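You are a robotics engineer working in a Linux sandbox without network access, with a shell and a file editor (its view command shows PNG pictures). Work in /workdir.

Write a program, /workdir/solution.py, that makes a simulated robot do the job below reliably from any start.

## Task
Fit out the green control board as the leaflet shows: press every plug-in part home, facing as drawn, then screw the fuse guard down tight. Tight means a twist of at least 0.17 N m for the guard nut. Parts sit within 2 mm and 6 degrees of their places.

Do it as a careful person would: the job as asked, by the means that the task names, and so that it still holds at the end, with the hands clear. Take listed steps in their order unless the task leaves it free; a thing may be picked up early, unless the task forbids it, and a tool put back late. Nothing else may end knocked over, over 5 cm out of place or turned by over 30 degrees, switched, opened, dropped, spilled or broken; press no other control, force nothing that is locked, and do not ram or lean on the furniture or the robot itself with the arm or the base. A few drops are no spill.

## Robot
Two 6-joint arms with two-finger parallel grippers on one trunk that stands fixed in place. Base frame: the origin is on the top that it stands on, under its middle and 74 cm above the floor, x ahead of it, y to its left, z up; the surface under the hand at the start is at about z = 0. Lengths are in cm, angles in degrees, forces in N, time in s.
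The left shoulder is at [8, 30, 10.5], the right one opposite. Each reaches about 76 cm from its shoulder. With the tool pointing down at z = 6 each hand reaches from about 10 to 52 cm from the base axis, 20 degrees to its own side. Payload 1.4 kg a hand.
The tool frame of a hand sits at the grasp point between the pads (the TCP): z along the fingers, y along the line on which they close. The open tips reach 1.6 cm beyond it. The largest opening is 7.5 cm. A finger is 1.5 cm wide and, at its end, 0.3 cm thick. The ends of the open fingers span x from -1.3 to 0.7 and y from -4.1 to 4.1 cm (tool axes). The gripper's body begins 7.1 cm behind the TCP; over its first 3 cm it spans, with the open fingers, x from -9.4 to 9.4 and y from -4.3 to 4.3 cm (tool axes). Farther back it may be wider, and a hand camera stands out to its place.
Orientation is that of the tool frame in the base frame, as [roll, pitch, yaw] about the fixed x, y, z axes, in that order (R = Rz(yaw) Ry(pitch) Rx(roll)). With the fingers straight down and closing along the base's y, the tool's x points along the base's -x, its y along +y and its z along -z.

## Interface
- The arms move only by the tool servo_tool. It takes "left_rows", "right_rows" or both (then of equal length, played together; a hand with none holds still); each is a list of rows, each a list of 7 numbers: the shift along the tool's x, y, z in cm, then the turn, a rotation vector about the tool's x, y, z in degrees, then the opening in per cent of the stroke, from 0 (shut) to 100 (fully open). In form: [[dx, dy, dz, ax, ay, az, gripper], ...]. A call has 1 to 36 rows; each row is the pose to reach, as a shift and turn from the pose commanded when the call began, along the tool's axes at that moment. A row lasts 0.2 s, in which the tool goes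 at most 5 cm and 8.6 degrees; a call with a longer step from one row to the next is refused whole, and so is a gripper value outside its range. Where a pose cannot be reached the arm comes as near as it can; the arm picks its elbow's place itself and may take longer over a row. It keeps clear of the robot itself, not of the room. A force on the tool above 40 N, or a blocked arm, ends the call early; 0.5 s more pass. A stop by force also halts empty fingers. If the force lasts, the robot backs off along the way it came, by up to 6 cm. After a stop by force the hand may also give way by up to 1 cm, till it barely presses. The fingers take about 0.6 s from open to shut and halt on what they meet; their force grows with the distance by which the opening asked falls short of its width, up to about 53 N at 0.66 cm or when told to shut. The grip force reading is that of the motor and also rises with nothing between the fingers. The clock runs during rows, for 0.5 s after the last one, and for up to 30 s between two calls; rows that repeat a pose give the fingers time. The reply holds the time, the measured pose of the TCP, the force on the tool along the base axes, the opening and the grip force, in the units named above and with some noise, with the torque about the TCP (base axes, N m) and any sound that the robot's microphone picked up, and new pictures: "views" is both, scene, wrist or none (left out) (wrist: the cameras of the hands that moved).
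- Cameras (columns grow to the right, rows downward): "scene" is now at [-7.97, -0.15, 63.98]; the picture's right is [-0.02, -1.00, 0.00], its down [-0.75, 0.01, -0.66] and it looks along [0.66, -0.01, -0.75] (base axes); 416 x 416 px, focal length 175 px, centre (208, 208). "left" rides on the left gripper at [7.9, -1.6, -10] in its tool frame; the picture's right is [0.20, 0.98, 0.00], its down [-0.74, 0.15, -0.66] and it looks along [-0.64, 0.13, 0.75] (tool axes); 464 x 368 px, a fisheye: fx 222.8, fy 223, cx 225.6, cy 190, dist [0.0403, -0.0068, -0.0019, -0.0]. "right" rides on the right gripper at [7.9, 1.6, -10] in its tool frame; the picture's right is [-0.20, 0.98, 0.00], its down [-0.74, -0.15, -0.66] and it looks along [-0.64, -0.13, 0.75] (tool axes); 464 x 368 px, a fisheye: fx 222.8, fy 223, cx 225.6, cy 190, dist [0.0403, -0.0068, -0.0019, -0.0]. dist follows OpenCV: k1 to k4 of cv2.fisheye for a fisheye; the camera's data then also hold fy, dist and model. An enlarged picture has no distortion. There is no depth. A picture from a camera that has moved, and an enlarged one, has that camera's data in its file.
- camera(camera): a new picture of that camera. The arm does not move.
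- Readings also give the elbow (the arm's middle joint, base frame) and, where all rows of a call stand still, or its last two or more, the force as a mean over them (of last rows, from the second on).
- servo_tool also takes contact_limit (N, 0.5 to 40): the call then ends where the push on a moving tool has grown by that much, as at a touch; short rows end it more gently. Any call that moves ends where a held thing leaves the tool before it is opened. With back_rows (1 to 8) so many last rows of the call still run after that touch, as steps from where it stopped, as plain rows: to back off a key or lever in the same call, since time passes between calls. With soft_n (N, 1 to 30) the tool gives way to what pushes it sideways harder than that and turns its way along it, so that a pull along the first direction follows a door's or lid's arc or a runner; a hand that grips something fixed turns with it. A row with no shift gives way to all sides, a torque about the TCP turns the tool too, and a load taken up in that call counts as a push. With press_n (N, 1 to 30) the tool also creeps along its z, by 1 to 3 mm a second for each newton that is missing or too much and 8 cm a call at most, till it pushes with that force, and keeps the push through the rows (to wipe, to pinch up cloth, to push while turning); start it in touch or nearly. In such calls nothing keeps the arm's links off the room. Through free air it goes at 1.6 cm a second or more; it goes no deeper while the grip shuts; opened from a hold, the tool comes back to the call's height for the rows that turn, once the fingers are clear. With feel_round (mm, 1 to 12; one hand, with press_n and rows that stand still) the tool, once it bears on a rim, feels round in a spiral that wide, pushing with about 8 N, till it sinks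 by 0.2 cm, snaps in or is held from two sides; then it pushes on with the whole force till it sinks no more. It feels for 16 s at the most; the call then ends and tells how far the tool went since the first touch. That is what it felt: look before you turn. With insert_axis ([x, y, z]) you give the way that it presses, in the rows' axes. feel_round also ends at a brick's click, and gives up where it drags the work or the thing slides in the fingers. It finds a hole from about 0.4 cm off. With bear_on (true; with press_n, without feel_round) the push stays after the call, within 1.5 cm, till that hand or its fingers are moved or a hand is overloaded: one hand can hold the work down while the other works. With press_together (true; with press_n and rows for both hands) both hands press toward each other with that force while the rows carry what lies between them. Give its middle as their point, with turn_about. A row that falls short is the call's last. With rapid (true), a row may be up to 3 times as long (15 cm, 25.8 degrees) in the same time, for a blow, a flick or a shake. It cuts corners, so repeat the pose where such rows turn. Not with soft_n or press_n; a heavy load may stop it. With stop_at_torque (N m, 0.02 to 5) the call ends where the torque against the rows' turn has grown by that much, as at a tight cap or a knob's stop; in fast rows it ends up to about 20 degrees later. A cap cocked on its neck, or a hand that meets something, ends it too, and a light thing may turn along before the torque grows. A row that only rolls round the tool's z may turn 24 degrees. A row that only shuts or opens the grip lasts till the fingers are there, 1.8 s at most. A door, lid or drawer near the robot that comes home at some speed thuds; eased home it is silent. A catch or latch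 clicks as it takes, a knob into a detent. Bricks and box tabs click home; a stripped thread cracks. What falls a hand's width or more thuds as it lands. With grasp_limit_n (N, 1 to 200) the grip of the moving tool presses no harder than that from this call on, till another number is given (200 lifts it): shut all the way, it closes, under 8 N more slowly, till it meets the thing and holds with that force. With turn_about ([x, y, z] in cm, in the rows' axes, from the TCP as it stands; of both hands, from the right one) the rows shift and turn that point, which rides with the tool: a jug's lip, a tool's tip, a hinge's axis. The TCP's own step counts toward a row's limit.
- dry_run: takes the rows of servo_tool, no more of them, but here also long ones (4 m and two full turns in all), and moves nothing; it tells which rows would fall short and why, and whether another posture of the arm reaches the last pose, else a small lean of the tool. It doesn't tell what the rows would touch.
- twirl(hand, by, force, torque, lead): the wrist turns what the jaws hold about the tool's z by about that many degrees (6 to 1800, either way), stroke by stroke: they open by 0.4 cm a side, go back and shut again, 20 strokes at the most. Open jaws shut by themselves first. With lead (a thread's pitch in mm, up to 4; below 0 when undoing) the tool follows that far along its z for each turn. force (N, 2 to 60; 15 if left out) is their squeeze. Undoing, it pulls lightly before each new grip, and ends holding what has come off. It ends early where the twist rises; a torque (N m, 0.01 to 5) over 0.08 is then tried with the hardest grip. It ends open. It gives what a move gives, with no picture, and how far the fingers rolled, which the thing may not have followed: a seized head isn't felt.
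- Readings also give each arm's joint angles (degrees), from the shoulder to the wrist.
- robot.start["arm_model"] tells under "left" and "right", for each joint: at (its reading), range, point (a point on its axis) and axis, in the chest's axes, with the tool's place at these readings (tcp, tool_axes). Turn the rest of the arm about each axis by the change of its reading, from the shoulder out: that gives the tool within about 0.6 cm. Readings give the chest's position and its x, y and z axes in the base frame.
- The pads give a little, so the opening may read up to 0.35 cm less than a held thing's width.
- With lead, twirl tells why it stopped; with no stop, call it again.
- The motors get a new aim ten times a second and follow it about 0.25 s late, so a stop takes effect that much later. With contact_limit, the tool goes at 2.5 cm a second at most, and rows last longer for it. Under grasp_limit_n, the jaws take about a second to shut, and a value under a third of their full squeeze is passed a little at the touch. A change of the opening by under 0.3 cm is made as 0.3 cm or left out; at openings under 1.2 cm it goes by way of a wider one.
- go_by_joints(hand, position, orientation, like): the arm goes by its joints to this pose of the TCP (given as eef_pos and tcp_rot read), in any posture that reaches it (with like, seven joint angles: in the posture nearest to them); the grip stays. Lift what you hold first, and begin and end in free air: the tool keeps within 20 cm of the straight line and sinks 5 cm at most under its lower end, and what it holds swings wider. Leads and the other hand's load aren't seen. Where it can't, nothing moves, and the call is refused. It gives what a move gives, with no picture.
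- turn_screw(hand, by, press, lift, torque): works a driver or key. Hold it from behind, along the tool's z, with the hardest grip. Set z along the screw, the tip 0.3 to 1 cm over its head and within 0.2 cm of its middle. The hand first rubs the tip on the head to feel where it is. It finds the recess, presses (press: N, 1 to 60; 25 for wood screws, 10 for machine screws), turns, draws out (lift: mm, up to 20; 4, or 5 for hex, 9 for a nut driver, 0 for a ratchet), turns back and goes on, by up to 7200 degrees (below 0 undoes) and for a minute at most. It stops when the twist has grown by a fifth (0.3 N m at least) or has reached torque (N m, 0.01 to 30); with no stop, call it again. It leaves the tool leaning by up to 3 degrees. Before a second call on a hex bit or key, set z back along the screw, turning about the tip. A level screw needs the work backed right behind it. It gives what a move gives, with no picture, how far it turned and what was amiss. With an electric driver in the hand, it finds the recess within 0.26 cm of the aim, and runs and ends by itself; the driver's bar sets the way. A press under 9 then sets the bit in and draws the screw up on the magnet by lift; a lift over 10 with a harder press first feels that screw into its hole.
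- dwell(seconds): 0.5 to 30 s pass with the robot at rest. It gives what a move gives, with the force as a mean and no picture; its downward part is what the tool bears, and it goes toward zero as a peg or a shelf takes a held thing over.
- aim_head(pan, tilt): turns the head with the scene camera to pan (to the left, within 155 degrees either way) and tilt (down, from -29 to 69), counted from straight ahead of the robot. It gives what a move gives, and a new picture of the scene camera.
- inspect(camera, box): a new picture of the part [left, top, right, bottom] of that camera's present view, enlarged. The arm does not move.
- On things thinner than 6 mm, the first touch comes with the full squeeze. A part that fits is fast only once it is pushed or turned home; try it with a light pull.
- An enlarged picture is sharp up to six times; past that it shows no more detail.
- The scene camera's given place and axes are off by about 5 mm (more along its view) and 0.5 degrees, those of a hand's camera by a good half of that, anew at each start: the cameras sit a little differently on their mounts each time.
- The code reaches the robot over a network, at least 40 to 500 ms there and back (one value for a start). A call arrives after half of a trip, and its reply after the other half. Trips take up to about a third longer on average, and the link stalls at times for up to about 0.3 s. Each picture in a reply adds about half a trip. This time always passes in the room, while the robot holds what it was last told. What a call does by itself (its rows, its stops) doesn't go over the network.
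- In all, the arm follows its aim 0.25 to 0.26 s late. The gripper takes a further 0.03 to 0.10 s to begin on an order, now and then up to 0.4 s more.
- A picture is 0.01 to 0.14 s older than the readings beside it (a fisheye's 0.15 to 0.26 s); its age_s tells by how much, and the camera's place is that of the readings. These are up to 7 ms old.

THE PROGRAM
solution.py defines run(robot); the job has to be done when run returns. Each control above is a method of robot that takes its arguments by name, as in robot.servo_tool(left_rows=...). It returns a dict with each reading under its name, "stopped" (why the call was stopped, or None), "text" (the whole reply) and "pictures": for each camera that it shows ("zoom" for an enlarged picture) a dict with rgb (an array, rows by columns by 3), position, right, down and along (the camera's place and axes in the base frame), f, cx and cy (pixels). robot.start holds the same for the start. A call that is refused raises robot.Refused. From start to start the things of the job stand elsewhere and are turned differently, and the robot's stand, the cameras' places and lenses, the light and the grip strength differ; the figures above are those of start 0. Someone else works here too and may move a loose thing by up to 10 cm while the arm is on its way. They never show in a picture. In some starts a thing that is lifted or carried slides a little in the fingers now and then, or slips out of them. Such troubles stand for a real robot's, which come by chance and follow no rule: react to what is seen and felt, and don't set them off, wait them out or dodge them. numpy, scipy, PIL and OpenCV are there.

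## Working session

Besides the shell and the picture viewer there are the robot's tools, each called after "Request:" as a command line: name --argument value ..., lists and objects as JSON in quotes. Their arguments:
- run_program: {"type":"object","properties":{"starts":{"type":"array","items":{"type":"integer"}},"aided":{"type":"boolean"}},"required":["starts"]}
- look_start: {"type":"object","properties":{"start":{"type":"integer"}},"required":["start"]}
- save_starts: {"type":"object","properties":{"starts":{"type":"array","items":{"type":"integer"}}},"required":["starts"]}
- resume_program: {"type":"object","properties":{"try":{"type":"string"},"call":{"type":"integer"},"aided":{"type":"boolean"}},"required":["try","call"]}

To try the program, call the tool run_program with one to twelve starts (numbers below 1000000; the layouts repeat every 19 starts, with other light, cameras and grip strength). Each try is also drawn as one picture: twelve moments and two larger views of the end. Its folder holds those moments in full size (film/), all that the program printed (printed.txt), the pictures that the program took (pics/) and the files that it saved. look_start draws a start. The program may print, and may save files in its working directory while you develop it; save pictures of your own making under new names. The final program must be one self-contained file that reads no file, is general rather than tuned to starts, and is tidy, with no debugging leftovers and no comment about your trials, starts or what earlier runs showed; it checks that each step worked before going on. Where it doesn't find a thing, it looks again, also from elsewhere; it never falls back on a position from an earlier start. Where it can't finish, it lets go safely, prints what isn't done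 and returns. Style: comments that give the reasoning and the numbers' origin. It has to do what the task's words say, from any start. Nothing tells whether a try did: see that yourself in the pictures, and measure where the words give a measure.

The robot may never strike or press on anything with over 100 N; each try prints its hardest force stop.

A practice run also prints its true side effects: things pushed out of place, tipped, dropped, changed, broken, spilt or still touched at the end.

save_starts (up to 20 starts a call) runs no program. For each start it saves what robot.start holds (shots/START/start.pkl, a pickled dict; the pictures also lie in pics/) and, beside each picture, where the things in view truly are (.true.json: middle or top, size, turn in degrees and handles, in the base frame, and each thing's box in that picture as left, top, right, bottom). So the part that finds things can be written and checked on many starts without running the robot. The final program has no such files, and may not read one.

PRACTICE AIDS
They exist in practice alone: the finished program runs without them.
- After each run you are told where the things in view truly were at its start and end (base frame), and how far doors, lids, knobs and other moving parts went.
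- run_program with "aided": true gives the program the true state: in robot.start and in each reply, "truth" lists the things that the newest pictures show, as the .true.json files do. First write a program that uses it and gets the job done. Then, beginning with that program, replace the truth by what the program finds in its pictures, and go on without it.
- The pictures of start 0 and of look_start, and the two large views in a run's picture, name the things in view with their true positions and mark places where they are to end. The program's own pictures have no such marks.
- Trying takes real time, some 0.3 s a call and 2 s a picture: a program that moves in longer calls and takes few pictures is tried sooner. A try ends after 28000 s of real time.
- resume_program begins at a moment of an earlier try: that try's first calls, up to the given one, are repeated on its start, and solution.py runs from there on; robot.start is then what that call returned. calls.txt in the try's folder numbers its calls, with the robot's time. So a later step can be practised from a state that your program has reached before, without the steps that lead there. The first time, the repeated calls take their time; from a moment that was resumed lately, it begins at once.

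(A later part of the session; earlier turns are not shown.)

```bash
cd /workdir; cat src/h_motion.py
```

```text
# ----------------------------------------------------------------------------------------------
# Moving an arm
# ----------------------------------------------------------------------------------------------

# Friction lets each joint trail its aim by about this many degrees.
BAND = np.array([0.45, 1.3, 1.1, 1.4, 1.0, 1.0])
# More exactly, in degrees: its own friction, and for each metre by which the hand reaches out, more friction and sag.
FRICTION, LOADED, SAG = np.array([[0.38, 0.33, 1.05, 1.22, 0.95, 0.74], [0, 3.2, 0.3, 0, 0, 0], [0, 0.9, 1.0, 0, 0, 0]])
# N m for each radian that a joint is behind its aim, as the readings of force and pose together show.
STIFFNESS = np.array([80, 80, 80, 10, 10, 10])
# Raised and folded back, out of the head's view of the table and of the other arm's way.
AWAY = np.array([0.0, -40, 85, 10, 0, 0])
# Everything of the job is lower than this, so a hand that stays above it knocks nothing over.
CEILING = 7.5
# The least twist for a nut, in N m.
TIGHT = 0.17


class Trouble(Exception):
    """A step didn't go as meant. The job then looks again and tries anew."""


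class NoWay(Trouble):
    """An arm can't get to where it should."""


def eased(count):
    shares = np.arange(1, count + 1) / count
    return 0.5 * shares + 0.25 * (1 - np.cos(np.pi * shares))


def wave(count):
    return np.sin(2 * np.pi * np.arange(1, count + 1) / count)


class Link:
    """The robot, with the last readings that it gave and the sounds that it has heard."""

    def __init__(self, robot):
        self.robot, self.reply, self.heard = robot, robot.start, ""

    def call(self, name, **arguments):
        try:
            reply = getattr(self.robot, name)(**arguments)
        except self.robot.Refused as refusal:
            raise Trouble(f"{name} was refused: {refusal}") from refusal
        if "left_eef_pos" in reply:
            self.reply = reply
        self.heard += str(reply.get("heard", ""))
        return reply

    def enlarge(self, camera, frame):
        return self.call("inspect", camera=camera, box=[float(edge) for edge in frame])["pictures"]["zoom"]


class Arm:
    """Joint angles come in three kinds: aim (as commanded), read (as the motors tell) and joints (as they are)."""

    def __init__(self, link, name):
        self.link, self.name, self.lens = link, name, link.reply["pictures"][name]
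        self.given_mount = inverse(read_pose(link.reply, name)) @ camera_pose(self.lens)
        self.base, self.mount = BASES[name], self.given_mount
        self.offsets, self.flex, self.gear_play = np.zeros((3, 6))
        self.home, self.grey = self.read, mat_colour(self.lens["rgb"])
        self.aim, self.opening = self.read, STROKE
        # Where its last glide ended, which is in free air.
        self.haven = self.read
        self.other, self.held, self.grasp = None, None, None
        # Poses of the tool at which it has failed to take a part.
        self.failures = []

    def tool_at(self, joints):
        return tool_at(self.base, joints)

    def joints_for(self, tool):
        return joints_for(self.base, tool)

    def leeway(self, joints):
        return np.minimum(leeway(joints), leeway(joints - self.offsets))

    def lag(self, joints, way):
        """By how much the aim leads the readings of joints that move some way, from -1 to 1 for each."""
        lever = levers(joints)
        return way * (FRICTION + LOADED * np.abs(lever)) - SAG * lever

    def trim(self, joints, way):
        """What to add to joint angles to get the aim that takes them there, coming some way."""
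        return self.lag(joints, way) + way * self.gear_play - self.offsets - self.flex * levers(joints)

    @property
    def read(self):
        return joints_for(BASES[self.name], read_pose(self.link.reply, self.name))

    @property
    def pull(self):
        """From -1 to 1 for each joint: to which side of its play the motor has drawn it."""
        return np.clip((self.aim - self.read) / (0.85 * BAND), -1, 1)

    @property
    def joints(self):
        return self.read + self.offsets + self.flex * levers(self.read) - self.gear_play * self.pull

    @property
    def tool(self):
        return self.tool_at(self.joints)

    @property
    def camera(self):
        return self.tool @ self.mount

    @property
    def width(self):
        return self.link.reply[self.name + "_gripper_width"]

    @property
    def force(self):
        return np.array(self.link.reply[self.name + "_wrist_force"])

    @property
    def twist(self):
        """The torque that resists a clockwise turn, as seen from above."""
        return self.link.reply[self.name + "_moment"][2]

    def strain(self, force, point):
        """How far the aim has to lead the joints for the arm to put a force on a point."""
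        torques = [link[:3, :3] @ axis @ np.cross(point - link[:3, 3], force) / 100
                   for link, axis in zip(links(self.base, self.joints), AXES)]
        return np.degrees(torques / STIFFNESS)

    @property
    def fingers(self):
        return fingers(round(self.width * 20) / 20), self.tool

    @property
    def load(self):
        """The pose of what it holds."""
        return self.tool @ inverse(self.grasp.frame)

    def correct_grasp(self, expected, seen):
        """The held part was expected at one pose and has been seen at another."""
        change = inverse(seen) @ expected
        self.grasp = replace(self.grasp, frame=change @ self.grasp.frame, centre=carry(change, self.grasp.centre))

    def bulk(self, joints=None):
        load = carry(inverse(self.grasp.frame), skin(self.held.shape, 1.5)) if self.held else np.zeros((0, 3))
        return Bulk(self.base, self.joints if joints is None else joints, max(self.width, self.opening), load)

    def look(self, point, half):
        """An enlarged view of what lies within half (cm) of a point."""
        lens, (x, y, z) = self.lens, carry(inverse(self.camera), point)
        off = np.arctan2(np.hypot(x, y), z)
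        radius = lens["f"] * off * np.polyval([*lens["dist"][::-1], 1], off ** 2)
        size = np.array(lens["rgb"].shape[1::-1])
        # Past six times, an enlarged picture shows no more.
        half = np.clip(lens["f"] * np.arctan(half / norm([x, y, z])), size[0] / 12, 0.4 * size[1])
        middle = np.clip([lens["cx"], lens["cy"]] + radius * unit([x, y]), half + 1, size - half - 1)
        return View(self.link.enlarge(self.name, [*middle - half, *middle + half]), self.camera, self.grey)

    def check(self, reply):
        """After a row that fell short the arm has another aim than the one it was given, and after a stop both have."""
        amiss = reply["stopped"] or next((key for key in reply if "out of reach" in key), None)
        if amiss:
            self.find_aim()
            if reply["stopped"]:
                self.other.find_aim()
            raise Trouble(f"the {self.name} arm stopped: {amiss}")

    def play(self, path, **options):
        """Aim at these joint angles, one row for each."""
        path = np.clip(path, *LIMITS)
        if np.isnan(path).any():
            raise Trouble(f"the {self.name} arm can't reach that far")
        steps = inverse(self.tool_at(self.aim)) @ self.tool_at(path)
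        rows = np.c_[steps[:, :3, 3], spin_of(steps), np.full(len(path), 100 * self.opening / STROKE)]
        reply = self.link.call("servo_tool", **{self.name + "_rows": rows.round(4).tolist()}, **options)
        self.aim = path[-1]
        trace_play(self, len(path))
        self.check(reply)

    def grip(self, opening, force=200):
        self.opening = float(np.clip(opening, 0, STROKE))
        self.play([self.aim], grasp_limit_n=force)

    def find_aim(self):
        """Rows count from the robot's own aim, so when that is in doubt, give it a new one outright."""
        aim, tool = self.read, read_pose(self.link.reply, self.name)
        with warnings.catch_warnings():
            warnings.simplefilter("ignore")  # of gimbal lock, which does no harm here
            angles = Rotation.from_matrix(tool[:3, :3]).as_euler("xyz", degrees=True)
        self.aim = aim
        self.link.call("go_by_joints", hand=self.name, position=tool[:3, 3].tolist(), orientation=angles.tolist(),
                       like=self.link.reply[self.name + "_joint angles"])
        trace("found aim", self.name, self.aim - self.read, self.force)

    def rows_to(self, aim, pace, least=1):
        """The fewest eased rows to an aim, with each at most pace times as long as a plain row may be."""
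        for count in range(least, 36):
            path = self.aim + np.outer([0, *eased(count)], aim - self.aim)
            tools = self.tool_at(path)
            far, turned = gap(tools[:-1], tools[1:])
            if max(far.max() / 5, turned.max() / 8.6) < pace:
                break
        return list(path[1:])

    def glide(self, joints, rest=1, again=True):
        """Go briskly and straight in joint space, then rest for some rows. One call may not make a half turn."""
        start, end = self.aim, joints + self.trim(joints, 0)
        tools = self.tool_at(np.linspace(start, end, 20))
        parts = int(gap(tools[:-1], tools[1:])[1].sum() / 170) + 1
        for part, aim in enumerate(np.linspace(start, end, parts + 1)[1:], 1):
            self.play(self.rows_to(aim, 2.3, 2) + [aim] * (rest if part == parts else 1), rapid=True)
        # Friction alone doesn't keep a joint this far from its aim.
        if np.abs(self.aim - self.read).max() > 5:
            self.play([self.aim] * 3)
        if np.abs(self.aim - self.read).max() > 5:
            trace("astray", self.name, self.aim - self.read, self.force)
            again &= norm(self.force) < 10
            self.find_aim()
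            if not again:
                raise Trouble(f"the {self.name} arm has gone astray")
            self.glide(joints, rest, False)
        self.haven = joints

    def route(self, goal, terrain, other):
        """Joint angles to go through, with 2.2 cm of room save near the ends; None if none are found."""
        start = self.joints
        ends = self.bulk(np.array([start, goal]))
        at_ends, lowest = ends.room(terrain, other), ends.points[..., 2].min(1)

        def clear(a, b):
            path = np.linspace(a, b, int(np.abs(b - a) @ [1, 1, 0.8, 0.5, 0.4, 0.2] / 3) + 3)
            if self.leeway(path).min() < min(self.leeway(start), 0):
                return False
            bulk = self.bulk(path)
            far = norm(bulk.tool[:, None, :3, 3] - ends.tool[:, :3, 3])
            high = bulk.points[..., 2].min(1) >= np.minimum((lowest - 0.3 + 0.4 * far).min(1), CEILING)
            needed = np.minimum((at_ends - 0.3 + 0.15 * far).min(1), 2.2)
            return high.all() and (bulk.room(terrain, other) >= needed).all()

        def raised(joints, by):
            return np.clip(joints - [0, by, 0, 0, 0, 0], LIMITS[0] + 4, LIMITS[1] - 4)

        if clear(start, goal):
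            return [goal]
        # Ways grow from both ends, first as a person would lift or back off and then by chance, till two meet.
        outs, ins = [[start]], [[goal]]
        for n in range(240):
            ways, far_ways = (outs, ins) if n % 2 else (ins, outs)
            way = ways[0 if n < 6 else CHANCE.integers(len(ways))]
            via = [raised(way[-1], 12), self.joints_for(self.tool_at(way[-1]) @ shift(z=-6)), raised(way[-1], 28), AWAY,
                   *raised(way[-1] + CHANCE.normal(size=(4, 6)) * [25, 15, 20, 25, 20, 20], 10)][n // 2 % 8]
            if self.leeway(via) > 2 and clear(way[-1], via):
                ways.append([*way, via])
                for far_way in sorted(far_ways, key=lambda w: 20 * len(w) + np.abs(w[-1] - via).max())[:4]:
                    if clear(via, far_way[-1]):
                        whole = [*way, via, *far_way[::-1]][::1 if n % 2 else -1]
                        for i in range(len(whole) - 2, 0, -1):
                            if len(whole) > 3 and clear(whole[i - 1], whole[i + 1]):
                                del whole[i]
                        return whole[1:]
        return None

    def slide(self, tool, step=0.7):
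        """Go straight to a pose, by about step (cm) a row. Joints that reverse have their friction taken up first."""
        start, lag = self.tool, self.aim - self.read
        far, turned = gap(start, tool)
        path = self.joints_for(between(start, tool, eased(min(int(max(far / step, turned / 4)) + 2, 30))))
        move = path[-1] - self.joints
        reverse = (np.sign(move) * lag < 0.4 * BAND) & (np.abs(move) > 0.12)
        trims = np.where(reverse, self.trim(self.joints, np.sign(move)), self.aim - self.joints)
        first = self.rows_to(self.joints + trims, 0.9) if reverse.any() else []
        self.play([*first, *path + trims, path[-1] + trims])

    def lean(self, by):
        """Move the aim by a vector. Against something firm, the soft arm then pushes that way, by 4 to 8 N a cm."""
        tool = self.tool_at(self.aim)
        self.play(self.joints_for(between(tool, shift(*by) @ tool, [*eased(int(norm(by) / 0.6) + 2), 1])))

    def swivel(self, point, spins):
        """Turn the aim about a point by each of some rotation vectors, as far as the joints allow."""
        tool = self.tool_at(self.aim)
        path = self.joints_for(np.array([turned_about(tool, spin(by), point) for by in spins]))
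        for i in np.flatnonzero(leeway(path) < 0):
            path[i] = path[i - 1] if i else self.aim
        self.play(path, rapid=True)

    def press(self, force, point):
        """Push straight down through a point. Merely aiming deeper would also push sideways, by up to half as much."""
        way = np.sign(self.joints_for(shift(z=-1) @ self.tool) - self.joints)
        aim = self.read + self.lag(self.joints, way) + self.strain(-force * Z, point)
        self.play(self.rows_to(aim, 0.3, 2) + [aim])

    def feel(self, force):
        """Let the robot feel round for the hole under what the hand holds, 3 mm wide."""
        self.link.call("servo_tool", **{self.name + "_rows": [[0] * 7] * 3}, press_n=force, feel_round=3,
                       insert_axis=(-Z @ self.tool[:3, :3]).tolist())
        trace("feel", self.link.reply["stopped"], self.link.reply["text"][-260:].replace("\n", " | "))
        self.find_aim()

    def lifts(self):
        """Pull lightly, with 5 to 10 N. False: what the hand holds is fast."""
        height = self.tool[2, 3]
        self.slide(shift(z=1.3) @ self.tool)
        trace("pull", self.tool[2, 3] - height, self.force)
        return self.tool[2, 3] - height > 0.5

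    def relax(self):
        """Stop pushing, and stay."""
        self.play(self.rows_to(self.read, 0.4, 2))


class Approach:
    """Brings the tool to poses that lie near one another, heading the same way (ahead) each time.

    A joint that is nudged sticks and then jumps, but after the same run-up it stops at about the same
    place. So each try takes the run-up anew, with the aim trimmed by what the last one missed.
    """

    def __init__(self, arm, tool, ahead):
        self.arm, self.ahead, self.gain = arm, ahead, 0.9
        self.way = np.where(arm.joints_for(shift(*ahead) @ tool) < arm.joints_for(tool), -1, 1)
        self.trim = arm.trim(arm.joints_for(tool), self.way)

    def run(self, tool, run_in=0.0, force=0.0):
        """Go to a pose, straight over the last run_in cm, at whose end it may meet something and push on it.

        Gives by how many cm the tips missed that line, and by how many they fell short.
        """
        arm, tips = self.arm, carry(tool, TIP * Z)
        if arm.leeway(arm.joints_for(tool)) < -0.5:
            raise Trouble(f"the {arm.name} arm can't reach that far")
        lengths = run_in * (1 - np.r_[0, eased(int(run_in / 0.5) + 2) if run_in else []])
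        path = arm.joints_for(pose(None, -np.outer(lengths, self.ahead)) @ tool) + self.trim
        slack = arm.lag(path[0], self.way) - arm.lag(path[0], -self.way)
        run_up = path[0] - np.outer(1 - np.r_[0, eased(4)], 1.2 * slack + 0.4 * self.way)
        push = np.linspace(path[-1], path[-1] + arm.strain(force * self.ahead, tips), 3 if run_in else 4)
        arm.play([*arm.rows_to(run_up[0], 0.5, 2), *run_up[1:], *path[1:], *push[1:]])
        miss = tips - carry(arm.tool, TIP * Z)
        short = miss @ self.ahead
        trace_run(self, tool, run_in, force, miss, short)
        goal = shift(*-short * self.ahead) @ tool if run_in else tool
        # Part of each miss is chance, so later ones count for less.
        self.trim = self.trim + self.gain * (arm.joints_for(goal) - arm.joints)
        self.gain = max(0.65 * self.gain, 0.4)
        return norm(miss - short * self.ahead), short

    def settle(self, tool, within):
        for _ in range(3):
            aside, short = self.run(tool)
            if np.hypot(aside, 0.3 * short) < within and gap(self.arm.tool, tool)[1] < 10 * within:
                break


class Winder:
    """Turns a nut stroke by stroke, with the tool upright over it. Angles count clockwise, as seen from above.

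    The wrist's last axis lies 4.4 cm beside the fingers, so the whole arm has to go round in a small circle.
    """

    PITCH, OPEN = 0.1, 3.8

    def __init__(self, arm, place, height, terrain):
        self.arm, self.place, self.height = arm, place, height
        angles = np.arange(0, 720, 4.0)
        joints = arm.joints_for(self.tools(angles))
        free = arm.leeway(joints) > 4
        free[free] = Bulk(arm.base, joints[free], self.OPEN).room(terrain) > 0.4
        spans = np.split(angles, np.flatnonzero(np.diff(free)) + 1)[int(not free[0])::2]
        self.first, self.last = max(spans, key=len, default=angles[:1])[[0, -1]]
        self.angle, self.span = self.first, self.last - self.first
        self.approach = Approach(arm, self.tools(self.first), -Z)
        # What the torque reads while the nut runs freely, which is mostly the joints' friction.
        self.idle = [0.05]

    @property
    def twist(self):
        return self.arm.twist - np.clip(np.median(self.idle), 0, 0.12)

    def tools(self, angles, rise=0.0):
        """The nut's head is 0.5 to 1.5 cm over its underside. The pads take its upper 7 mm, in their middle."""
        turns = Rotation.from_rotvec(np.multiply.outer(angles, -Z), degrees=True).as_matrix()
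        return pose(turns @ spin(180 * Y), self.place + (self.height + rise + 0.8 + TIP) * Z) @ shift(x=0.15)

    def roll(self, angle, rise=0.0, **options):
        arm, by = self.arm, angle - self.angle
        angles = self.angle + by * np.r_[0, eased(int(abs(by) / 14) + 2)]
        path, ahead = (arm.joints_for(self.tools(angles + more, rise)) for more in (0, np.sign(by)))
        aims = path + arm.trim(path, np.tanh((ahead - path) / 0.02))
        self.angle = angle
        arm.play([*arm.rows_to(aims[0], 1.5), *aims[1:], aims[-1]], rapid=True, **options)

    def take(self, force):
        """Go back with open fingers, come down round the nut and squeeze it."""
        arm = self.arm
        arm.grip(self.OPEN)
        if self.angle != self.first:
            self.roll(self.first, 0.6)
        self.approach.settle(self.tools(self.first), 0.2)
        arm.grip(0, force)
        trace("wind", arm.width, carry(inverse(self.tools(self.first)), arm.tool[:3, 3]), self.height)
        if not 2.0 < arm.width < 2.4:
            raise Trouble("the fingers missed the nut")

    def stroke(self):
        """Turn as far as the wrist goes, with a grip that slips before the thread comes to harm. False: it resists."""
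        self.take(20)
        try:
            self.roll(self.last, stop_at_torque=0.1)
            self.idle.append(self.arm.twist)
        except Trouble:
            angles = np.arange(self.first, self.last)
            self.angle = angles[gap(self.tools(angles), self.arm.tool)[1].argmin()]
        trace("stroke", self.angle - self.first, self.arm.twist)
        self.height = max(self.height - self.PITCH * (self.angle - self.first) / 360, 0)
        return self.angle == self.last and self.twist < 0.1

    def tighten(self):
        """Turn on in small steps with the full grip. False: the twist hasn't come up to TIGHT.

        Once the nut is down, each step adds about 0.025 N m, and a reading scatters by as much.
        """
        self.take(200)
        twists = []
        for angle in np.arange(self.first + 4, min(self.last, self.first + 100), 4):
            self.roll(angle)
            twists.append(self.twist)
            trace("twist", angle - self.first, twists[-1], self.arm.aim[5] - self.arm.read[5], self.arm.force)
            if len(twists) > 2 and np.mean(twists[-3:]) > TIGHT + 0.07:
                return True
            if len(twists) > 3 and max(twists[-3:]) < 0.07:
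                return False
        # A weak grip slips short of that margin.
        return np.mean(twists[-6:]) > TIGHT + 0.02
```

```bash
cd /workdir; grep -nE "STEP|TROUBLE" runs/031_start157/log.txt | grep -E "nut [012]$|guard" | head; X='run |play' ./F 031_start157 1560 1632 | tail -42 | cut -c1-170; grep -A14 "TROUBLE the right arm has no free" runs/031_start157/log.txt | head -34 | cut -c1-200; sed -n 1,135p src/k_cell.py
```

```text
1321:1519 c797 STEP guard 0
1376:1570 c835 STEP nut 0
1423:1616 c862 STEP nut 1
1433:1620 c874 STEP nut 2
1576 #291 follow nut sup 0.75 merit 3.92
1576 plan nut left inf 0.9 right 0.6 0.9
1576 chain right w 2.2 dip 1.3 z [-0.1 0.2 -1. ]
1576 go right 1 [ 9.51 -20.12 119.55 75.77 15.39 -74.63]
1581 #292 follow nut sup 0.64 merit 4.25
1581 sighted [0.26 2.08]
1584 #293 follow nut sup 0.62 merit 3.68
1584 sighted [0.06 1.48]
1587 arrived [ 0.02 0.03 -0.02] 0.12 [ 0.2 -0.6 0.1]
1588 shut 2.19 2.25
1590 #294 follow nut sup 0.59 merit 2.64
1590 in hand [-0.06 -0.01 0.06] [-1.34 -0.59 0.05]
1590 plan nut left inf 0.5 right 0.0 0.5
1590 chain right w 2.2 dip 1.3 z [-0.1 0.2 -1. ]
1590 go right 2 [46.88 30.23 54.93 82.38 -4.68 16.67]
1598 #295 follow nut sup 0.69 merit 3.19
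1598 in hand [-0.01 -0. 0.01] [-0.06 2.5 0.06]
1598 #296 seat sup 0.85
1598 board off [0.06 0.23 0.14] [-0.01 0.05 -0.1 ]
1608 tap [-0.13 -0.13 0.6 ] [-0.2 0.22 -0.2 ] F [-0.7 -2.2 7.8]
1610 turned [-0.09 0.03 0.22] [ 0.35 0.16 -19.25] F [-3.2 -2.9 5.6]
1612 pull 0.08 [-2.7 -4.5 -2.2]
1616 #297 seat sup 0.85
1616 board off [-0.1 -0.05 -0.04] [-0.16 0.11 -0.42]
1616 #298 seated sup 0.66 merit 3.97
1616 seated [-0.05 -0.02 0.59] [-2.04 -0.12 -0.21]
1616 winder right 76.00
1616 TROUBLE the right arm has no free way
1616 STEP nut 1
1616 go right 1 [ 0. -40. 85. 10. 0. 0.]
1620 survey nut [ 44.1 -42. 0.9] MISSING
1620 winder right 76.00
1620 TROUBLE the right arm has no free way
1620 STEP nut 2
1626 survey nut [ 44.1 -42. 0.9] MISSING
1626 winder right 76.00
1626 TROUBLE the right arm has no free way
1626 STEP nut 3
1631 survey nut [ 43.9 -41.9 0.8] MISSING
1631 winder right 76.00
1631 TROUBLE the right arm has no free way
1631 STEP nut 4
1616 c862 TROUBLE the right arm has no free way
1616 c862 STEP nut 1
1616 c862 go right 1 [  0. -40.  85.  10.   0.   0.]
1620 c874   #300 head sup 0.74
1620 c874 rack 0.80 [38.13 18.78 -0.62]
1620 c874 tray 0.76 [ 31.19 -38.34  -0.51]
1620 c874 candidate nut [ 43.95 -42.14   0.9 ] 0.81 4.50
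1620 c874   #301 survey
1620 c874 survey nut [ 44.1 -42.    0.9] MISSING
1620 c874 winder right 76.00
1620 c874 TROUBLE the right arm has no free way
1620 c874 STEP nut 2
1626 c885   #303 head sup 0.75
1626 c885 rack 0.79 [38.11 18.78 -0.58]
1626 c885 tray 0.76 [ 31.19 -38.35  -0.54]
1626 c885 candidate nut [ 43.9 -42.1   0.9] 0.80 4.56
1626 c885   #304 survey
1626 c885 survey nut [ 44.1 -42.    0.9] MISSING
1626 c885 winder right 76.00
1626 c885 TROUBLE the right arm has no free way
1626 c885 STEP nut 3
1631 c896   #306 head sup 0.74
1631 c896 rack 0.80 [38.1  18.78 -0.57]
1631 c896 tray 0.76 [ 31.17 -38.33  -0.53]
1631 c896 candidate nut [ 43.88 -42.09   0.9 ] 0.84 4.29
1631 c896   #307 survey
1631 c896 survey nut [ 43.9 -41.9   0.8] MISSING
1631 c896 winder right 76.00
1631 c896 TROUBLE the right arm has no free way
1631 c896 STEP nut 4
1636 c907   #309 head sup 0.75
1636 c907 rack 0.78 [38.09 18.78 -0.55]
1636 c907 tray 0.75 [ 31.18 -38.34  -0.56]
1636 c907 candidate nut [ 43.86 -42.07   0.9 ] 0.84 4.47


# ----------------------------------------------------------------------------------------------
# The work place: both arms, and what is known of the things in it
# ----------------------------------------------------------------------------------------------

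class Cell:
    def __init__(self, robot):
        self.link = Link(robot)
        self.arms = left, right = [Arm(self.link, name) for name in BASES]
        left.other, right.other = right, left
        self.board, self.things = None, []
        self.ground, self.clutter = Terrain(FOOTING), []
        self.head_error = np.eye(4)
        # Names and places of parts that proved not to be there, and places where something unknown lies.
        self.barred, self.suspects = [], []
        # The names of parts that a whole search didn't find, and of which a poorer view will have to do.
        self.elusive = set()

    def holder(self, thing):
        return next((arm for arm in self.arms if arm.held is thing), None)

    def lying(self):
        return [thing for thing in self.things if not self.holder(thing)]

    def loose(self):
        return [thing for thing in self.lying() if thing.loose]

    def missing(self):
        """The names of the parts whose whereabouts are not known."""
        return list((Counter(name for name, _ in STEPS) - Counter(thing.name for thing in self.things)).elements())

    def lose(self, arm):
        self.things.remove(arm.held)
        arm.held = None

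    def models(self, *without):
        return [thing.model for thing in self.lying() if thing not in without]

    def terrain(self, *without, clutter=True):
        return Terrain(self.models(*without) + self.clutter * clutter, self.ground)

    def off_limits(self, place):
        """Whether a place lies on or behind a big thing that belongs to other work."""
        return self.ground.over(place, 0.1) < -6

    def firm(self, thing):
        """What a part may be lying on."""
        return Terrain([t.model for t in self.lying() if t is not thing and (not t.loose or t.name == "guard")])

    # ------------------------------------------------------------------ going about

    def travel(self, arm, joints, terrain=None):
        """Go to some joint angles. The other arm gets out of the way first, unless it holds something."""
        terrain, other = terrain or self.terrain(), arm.other
        if not other.held and np.abs(other.joints - AWAY)[1:].max() > 6:
            self.go(other, AWAY, terrain)
        self.go(arm, joints, terrain)

    def go(self, arm, joints, terrain):
        way = arm.route(joints, terrain, arm.other.bulk()) if arm.leeway(joints) > 0 else None
        if way is None:
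            raise NoWay(f"the {arm.name} arm has no free way")
        trace("go", arm.name, len(way), joints)
        for step in way:
            # The wrist creeps on for half a second, and a picture taken then wouldn't match the readings.
            arm.glide(step, 5 if step is way[-1] else 1)

    def park(self, pan=0):
        terrain = self.terrain()
        for arm in self.arms:
            joints = AWAY + [pan * np.sign(arm.base[1, 3]), 0, 0, 0, 0, 0]
            if np.abs(arm.joints - joints).max() > 6:
                self.go(arm, joints, terrain)

    def look_from(self, arm, joints, costs, terrain, low=CEILING - 1):
        """Go to the cheapest of these postures that has room."""
        order, tries = np.argsort(costs)[:1200], 0
        for few in np.split(order, range(20, len(order), 20)) if len(order) else []:
            bulk = arm.bulk(joints[few])
            roomy = few[(bulk.room(terrain) > 2) & (bulk.points[..., 2].min(1) > low)]
            if len(roomy) and tries < 3:
                tries += 1
                with suppress(NoWay):
                    return self.travel(arm, joints[roomy[0]], terrain)
        raise Trouble(f"the {arm.name} hand has nowhere to look from")

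    # ------------------------------------------------------------------ seeing from the head

    def overview(self):
        """The table as the head sees it, enlarged five times, from the arms' feet to the far edge."""
        side = self.link.robot.start["pictures"]["scene"]["rgb"].shape[0] // 5
        tiles = [self.link.enlarge("scene", (u, v, u + side, v + side))
                 for v in (128, 128 + side) for u in range(0, 5 * side, side)]
        trace_keep("tiles", tiles)
        return panorama(tiles, 5, self.head_error)

    def strangeness(self, view):
        balls = []
        for arm in self.arms:
            bulk = arm.bulk()
            balls += [*zip(bulk.balls, RADII + 0.3), *((point, 1.8) for point in bulk.points)]
        return Strangeness(view, FOOTING + self.models(), balls)

    def begin(self):
        """Raise the arms, find the board, and learn the arms' errors from it."""
        for arm in self.arms:
            arm.find_aim()
            arm.glide(arm.joints - [0, 20, 0, 0, 0, 0])
            arm.glide(AWAY)
        for pan in (0, 25, -25):
            self.link.call("aim_head", pan=pan, tilt=58)
            view = self.overview()
            fit = find_fixture(view, "board", FOOTING)
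            trace_fit("board", fit)
            if fit.support > 0.5:
                break
        else:
            raise Trouble("the board is nowhere to be seen")
        self.board = Thing("board", laid_flat(view, fit.frame))
        self.things = [self.board]
        self.things += [Thing(name, laid_flat(view, find_fixture(view, name, FOOTING + self.models()).frame))
                        for name in ("rack", "tray")]
        self.ground = Terrain(FOOTING, self.strangeness(view).keep_out)
        calibration = Calibration(self.arms, self.board)
        for arm in self.arms:
            self.calibrate(arm, calibration)

    def calibrate(self, arm, calibration):
        board, terrain, been, greys = self.board, self.terrain(), [], []
        for opening in (7, 1.5, 3, 7, 2, 4, 7):
            joints, sights = lookouts(arm, board.middle, (28, 30), 50)
            # Each posture should differ from the earlier ones in as many joints as may be.
            novelty = np.min([np.sqrt(np.abs(joints - j) @ np.diag([2, 1, 1, 1, 1.5, 0.5])).sum(1) for j in been]
                             or [-sights[:, 2]], 0)
```

```bash
cd /workdir; X='run |play|candidate' ./F 031_start167 1290 1560 | cut -c1-230 | head -70; grep -E "arming_plug|arming plug" runs/031_start167/log.txt | head -14 | cut -c1-400
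```

```text
1290 tap [ 0.07 -0.04 0.52] [-0.02 -0.33 -0.21] F [ 0.9 -1. 5.2]
1292 press [ 0.04 -0.03 0.2 ] [-0.08 -0.19 -0.22] F [ 0. -1. 15.1]
1293 KEY heard snap
1293 press [ 0. 0.01 -0.29] [-0.17 0.24 -0.23] F [ 2. -1.9 26.1]
1298 STEP arming plug 0
1298 TROUBLE no arming plug is in sight
1298 STEP arming plug 1
1298 go right 1 [ 0. -40. 85. 10. 0. 0.]
1304 survey guard [ 33.2 -41.2 2.3] radio [ 15.3 -12.7 1.3] nut [ 48.3 -33.1 0.8] nut [ 47.2 -16.4 0.7] standoff
1304 scan [ 34.85 -21.31 2.3 ]
1304 go right 1 [ -6.11 -2.24 101.95 72.94 17.38 61.99]
1322 survey guard [ 33.2 -41.2 2.3] radio [ 15.3 -12.7 1.3] nut [ 48.3 -33.1 0.8] nut [ 47.2 -16.4 0.7] standoff
1322 go right 1 [-1.51 3.19 95.45 78.27 10.33 72.54]
1327 go right 1 [-22.56 9.74 96.47 90.42 33.7 96.91]
1331 #197 board sup 0.70
1331 #198 examine arming plug sup 0.52 merit 5.01
1331 #199 follow arming plug sup 0.52 merit 5.02
1331 plan arming plug left inf 2.6 right inf 0.9
1331 plan arming plug left inf 2.6 right inf 0.9
1331 any pick arming plug 7.00 inf
1331 any pick arming plug 7.00 inf
1331 any pick arming plug inf inf
1331 any pick arming plug inf inf
1331 TROUBLE there is no room to pick up the arming plug
1331 STEP arming plug 2
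1331 go right 1 [ 0. -40. 85. 10. 0. 0.]
1360 survey guard [ 33.2 -41.2 2.3] nut [ 48.3 -33.1 0.8] nut [ 47.2 -16.4 0.7] standoff [ 15.8 -13.1 0.6] stand
1360 go right 1 [-5.41 5.43 94.9 76.37 17.89 51.62]
1381 go right 1 [-20.43 5.41 106.09 82.68 34.23 110.11]
1384 #203 board sup 0.69
1384 #204 examine arming plug sup 0.49 merit 4.78
1384 TROUBLE there is no arming plug where one seemed to be
1384 STEP arming plug 3
1384 go right 1 [ 0. -40. 85. 10. 0. 0.]
1395 survey guard [ 33.2 -41.2 2.3] radio [ 15.1 -12.6 1.3] nut [ 48.3 -33.1 0.8] nut [ 47.2 -16.4 0.7] standoff
1395 scan [ 34.85 -21.31 2.3 ]
1395 go right 1 [-12.05 -11.52 113.53 61.87 26.82 44.31]
1414 survey guard [ 33.2 -41.2 2.3] radio [ 15.1 -12.6 1.3] nut [ 48.3 -33.1 0.8] nut [ 47.2 -16.4 0.7] standoff
1414 go right 1 [-5.13 2.82 98.54 72.26 17.2 52.02]
1419 go right 1 [-1.63 14.17 81.65 94.53 10.43 96.85]
1422 #209 board sup 0.73
1422 #210 examine arming plug sup 0.48 merit 5.93
1422 scan [ 59.83 -59.5 0.9 ]
1422 go right 2 [-34.34 34.19 60.91 52.54 3.03 86.61]
1430 survey guard [ 33.2 -41.2 2.3] radio [ 15.1 -12.6 1.3] nut [ 48.3 -33.1 0.8] nut [ 47.2 -16.4 0.7] standoff
1430 scan [10.43 51.48 0.9 ]
1430 go right 2 [ 0. -40. 85. 10. 0. 0.]
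1436 go left 1 [ 53.92 -14.8 113.71 71.41 15.77 30.19]
1440 survey guard [ 33.2 -41.2 2.3] radio [ 15.1 -12.6 1.3] nut [ 48.3 -33.1 0.8] nut [ 47.2 -16.4 0.7] standoff
1440 scan [35.74 -8.27 4.5 ]
1440 go left 1 [ 0. -40. 85. 10. 0. 0.]
1444 go right 1 [12.7 11.03 87.87 68.06 31.4 28.17]
1448 survey guard [ 33.2 -41.2 2.3] radio [ 15.1 -12.6 1.3] nut [ 48.3 -33.1 0.8] nut [ 47.2 -16.4 0.7] standoff
1448 go left 1 [ 40. -40. 85. 10. 0. 0.]
1452 go right 1 [-40. -40. 85. 10. 0. 0.]
1456 survey guard [ 33.2 -41.2 2.3] radio [ 15.1 -12.6 1.3] nut [ 48.3 -33.1 0.8] nut [ 47.2 -16.4 0.7] standoff
1456 go left 1 [-40. -40. 85. 10. 0. 0.]
1468 go right 1 [ 40. -40. 85. 10. 0. 0.]
1471 survey guard [ 33.2 -41.2 2.3] radio [ 15.1 -12.6 1.3] nut [ 48.3 -33.1 0.8] nut [ 47.2 -16.4 0.7] standoff
1471 scan [26.86 -7.64 1.5 ]
1471 go right 1 [ 16.45 -2.51 109.38 64.16 29.43 51.71]
1484 survey guard [ 33.2 -41.2 2.3] radio [ 15.1 -12.6 1.3] nut [ 48.3 -33.1 0.8] nut [ 47.2 -16.4 0.7] standoff
1484 scan [36.86 -7.61 1.5 ]
1484 go right 1 [17.73 17.19 81.36 73.59 19.33 55.44]
1487 survey guard [ 33.2 -41.2 2.3] radio [ 15.1 -12.6 1.3] nut [ 48.3 -33.1 0.8] nut [ 47.2 -16.4 0.7] standoff
1487 go right 2 [ 1.33 18.88 78.77 89.42 14.96 47.28]
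1493 go right 2 [ 36.64 13.48 82.13 83.47 -25.4 33.07]
1498 #220 board sup 0.74
1498 #221 examine arming plug sup 0.54 merit 5.39
1498 #222 follow arming plug sup 0.55 merit 5.43
 129 c77 candidate arming plug [ 34.84 -21.31   2.3 ] 0.64 5.78
 129 c77 candidate arming plug [ 32.33 -19.11   3.3 ] 0.31 0.61
 129 c77 candidate arming plug [ 35.07 -23.66   2.3 ] 0.09 -2.34
 129 c77 candidate arming plug [ 37.75 -21.89   2.3 ] 0.26 -0.68
 129 c77 candidate arming plug [ 35.72 -19.22   3.3 ] 0.33 1.07
 129 c77 survey guard [ 33.2 -41.2   2.3] relay [20.5 -2.4  2. ] green fuse [46.3 -3.4  0.8] relay [16.3 27.1  1.9] nut [ 48.3 -33.1   0.8] radio [ 41.2 -12.3   2.9] nut [ 47.2 -16.5   0.7] standoff [ 48.7 -11.7   1.6] standoff [ 31.6 -28.2   1.7] processor [22.7 16.5  2.5] arming plug [ 34.9 -21.2   2.5] blue fuse [56.6 15.7  0.9] driver [51.5 10.4  1.4] driver [24.8  2.2  1.3] driver? [17.   4.1
 166 c85 survey guard [ 33.2 -41.2   2.3] relay [20.5 -2.4  2. ] green fuse [46.3 -3.4  0.8] relay [16.3 27.1  1.9] nut [ 48.3 -33.1   0.8] radio [ 41.2 -12.3   2.9] nut [ 47.2 -16.5   0.7] standoff [ 48.7 -11.7   1.6] standoff [ 31.6 -28.2   1.7] processor [22.7 16.5  2.5] arming plug [ 34.9 -21.2   2.5] blue fuse [56.6 15.7  0.9] driver [51.5 10.4  1.4] driver [24.8  2.2  1.3] driver [16.8  4.1 
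 180 c92 survey guard [ 33.2 -41.2   2.3] relay [20.5 -2.4  2. ] green fuse [46.3 -3.4  0.8] relay [16.3 27.1  1.9] nut [ 48.3 -33.1   0.8] radio [ 41.2 -12.3   2.9] nut [ 47.2 -16.5   0.7] standoff [ 48.7 -11.7   1.6] standoff [ 31.6 -28.2   1.7] processor [22.7 16.5  2.5] arming plug [ 34.9 -21.2   2.5] blue fuse [56.6 15.7  0.9] driver [51.5 10.4  1.4] driver [24.8  2.2  1.3] driver [16.8  4.1 
 494 c223   #80 examine arming plug sup 0.52 merit 6.01
 494 c223 facings arming plug 5.96 5.46 narrow 0.51 5.96 wide 0.50 5.97
 494 c223   #81 follow arming plug sup 0.51 merit 5.96
 494 c223 rest arming plug -0.08 -4.23
 494 c223 any pick arming plug inf 3.83
 494 c223 anyhow arming plug right 2.05 [-8.  0.  0.] 0.70
```

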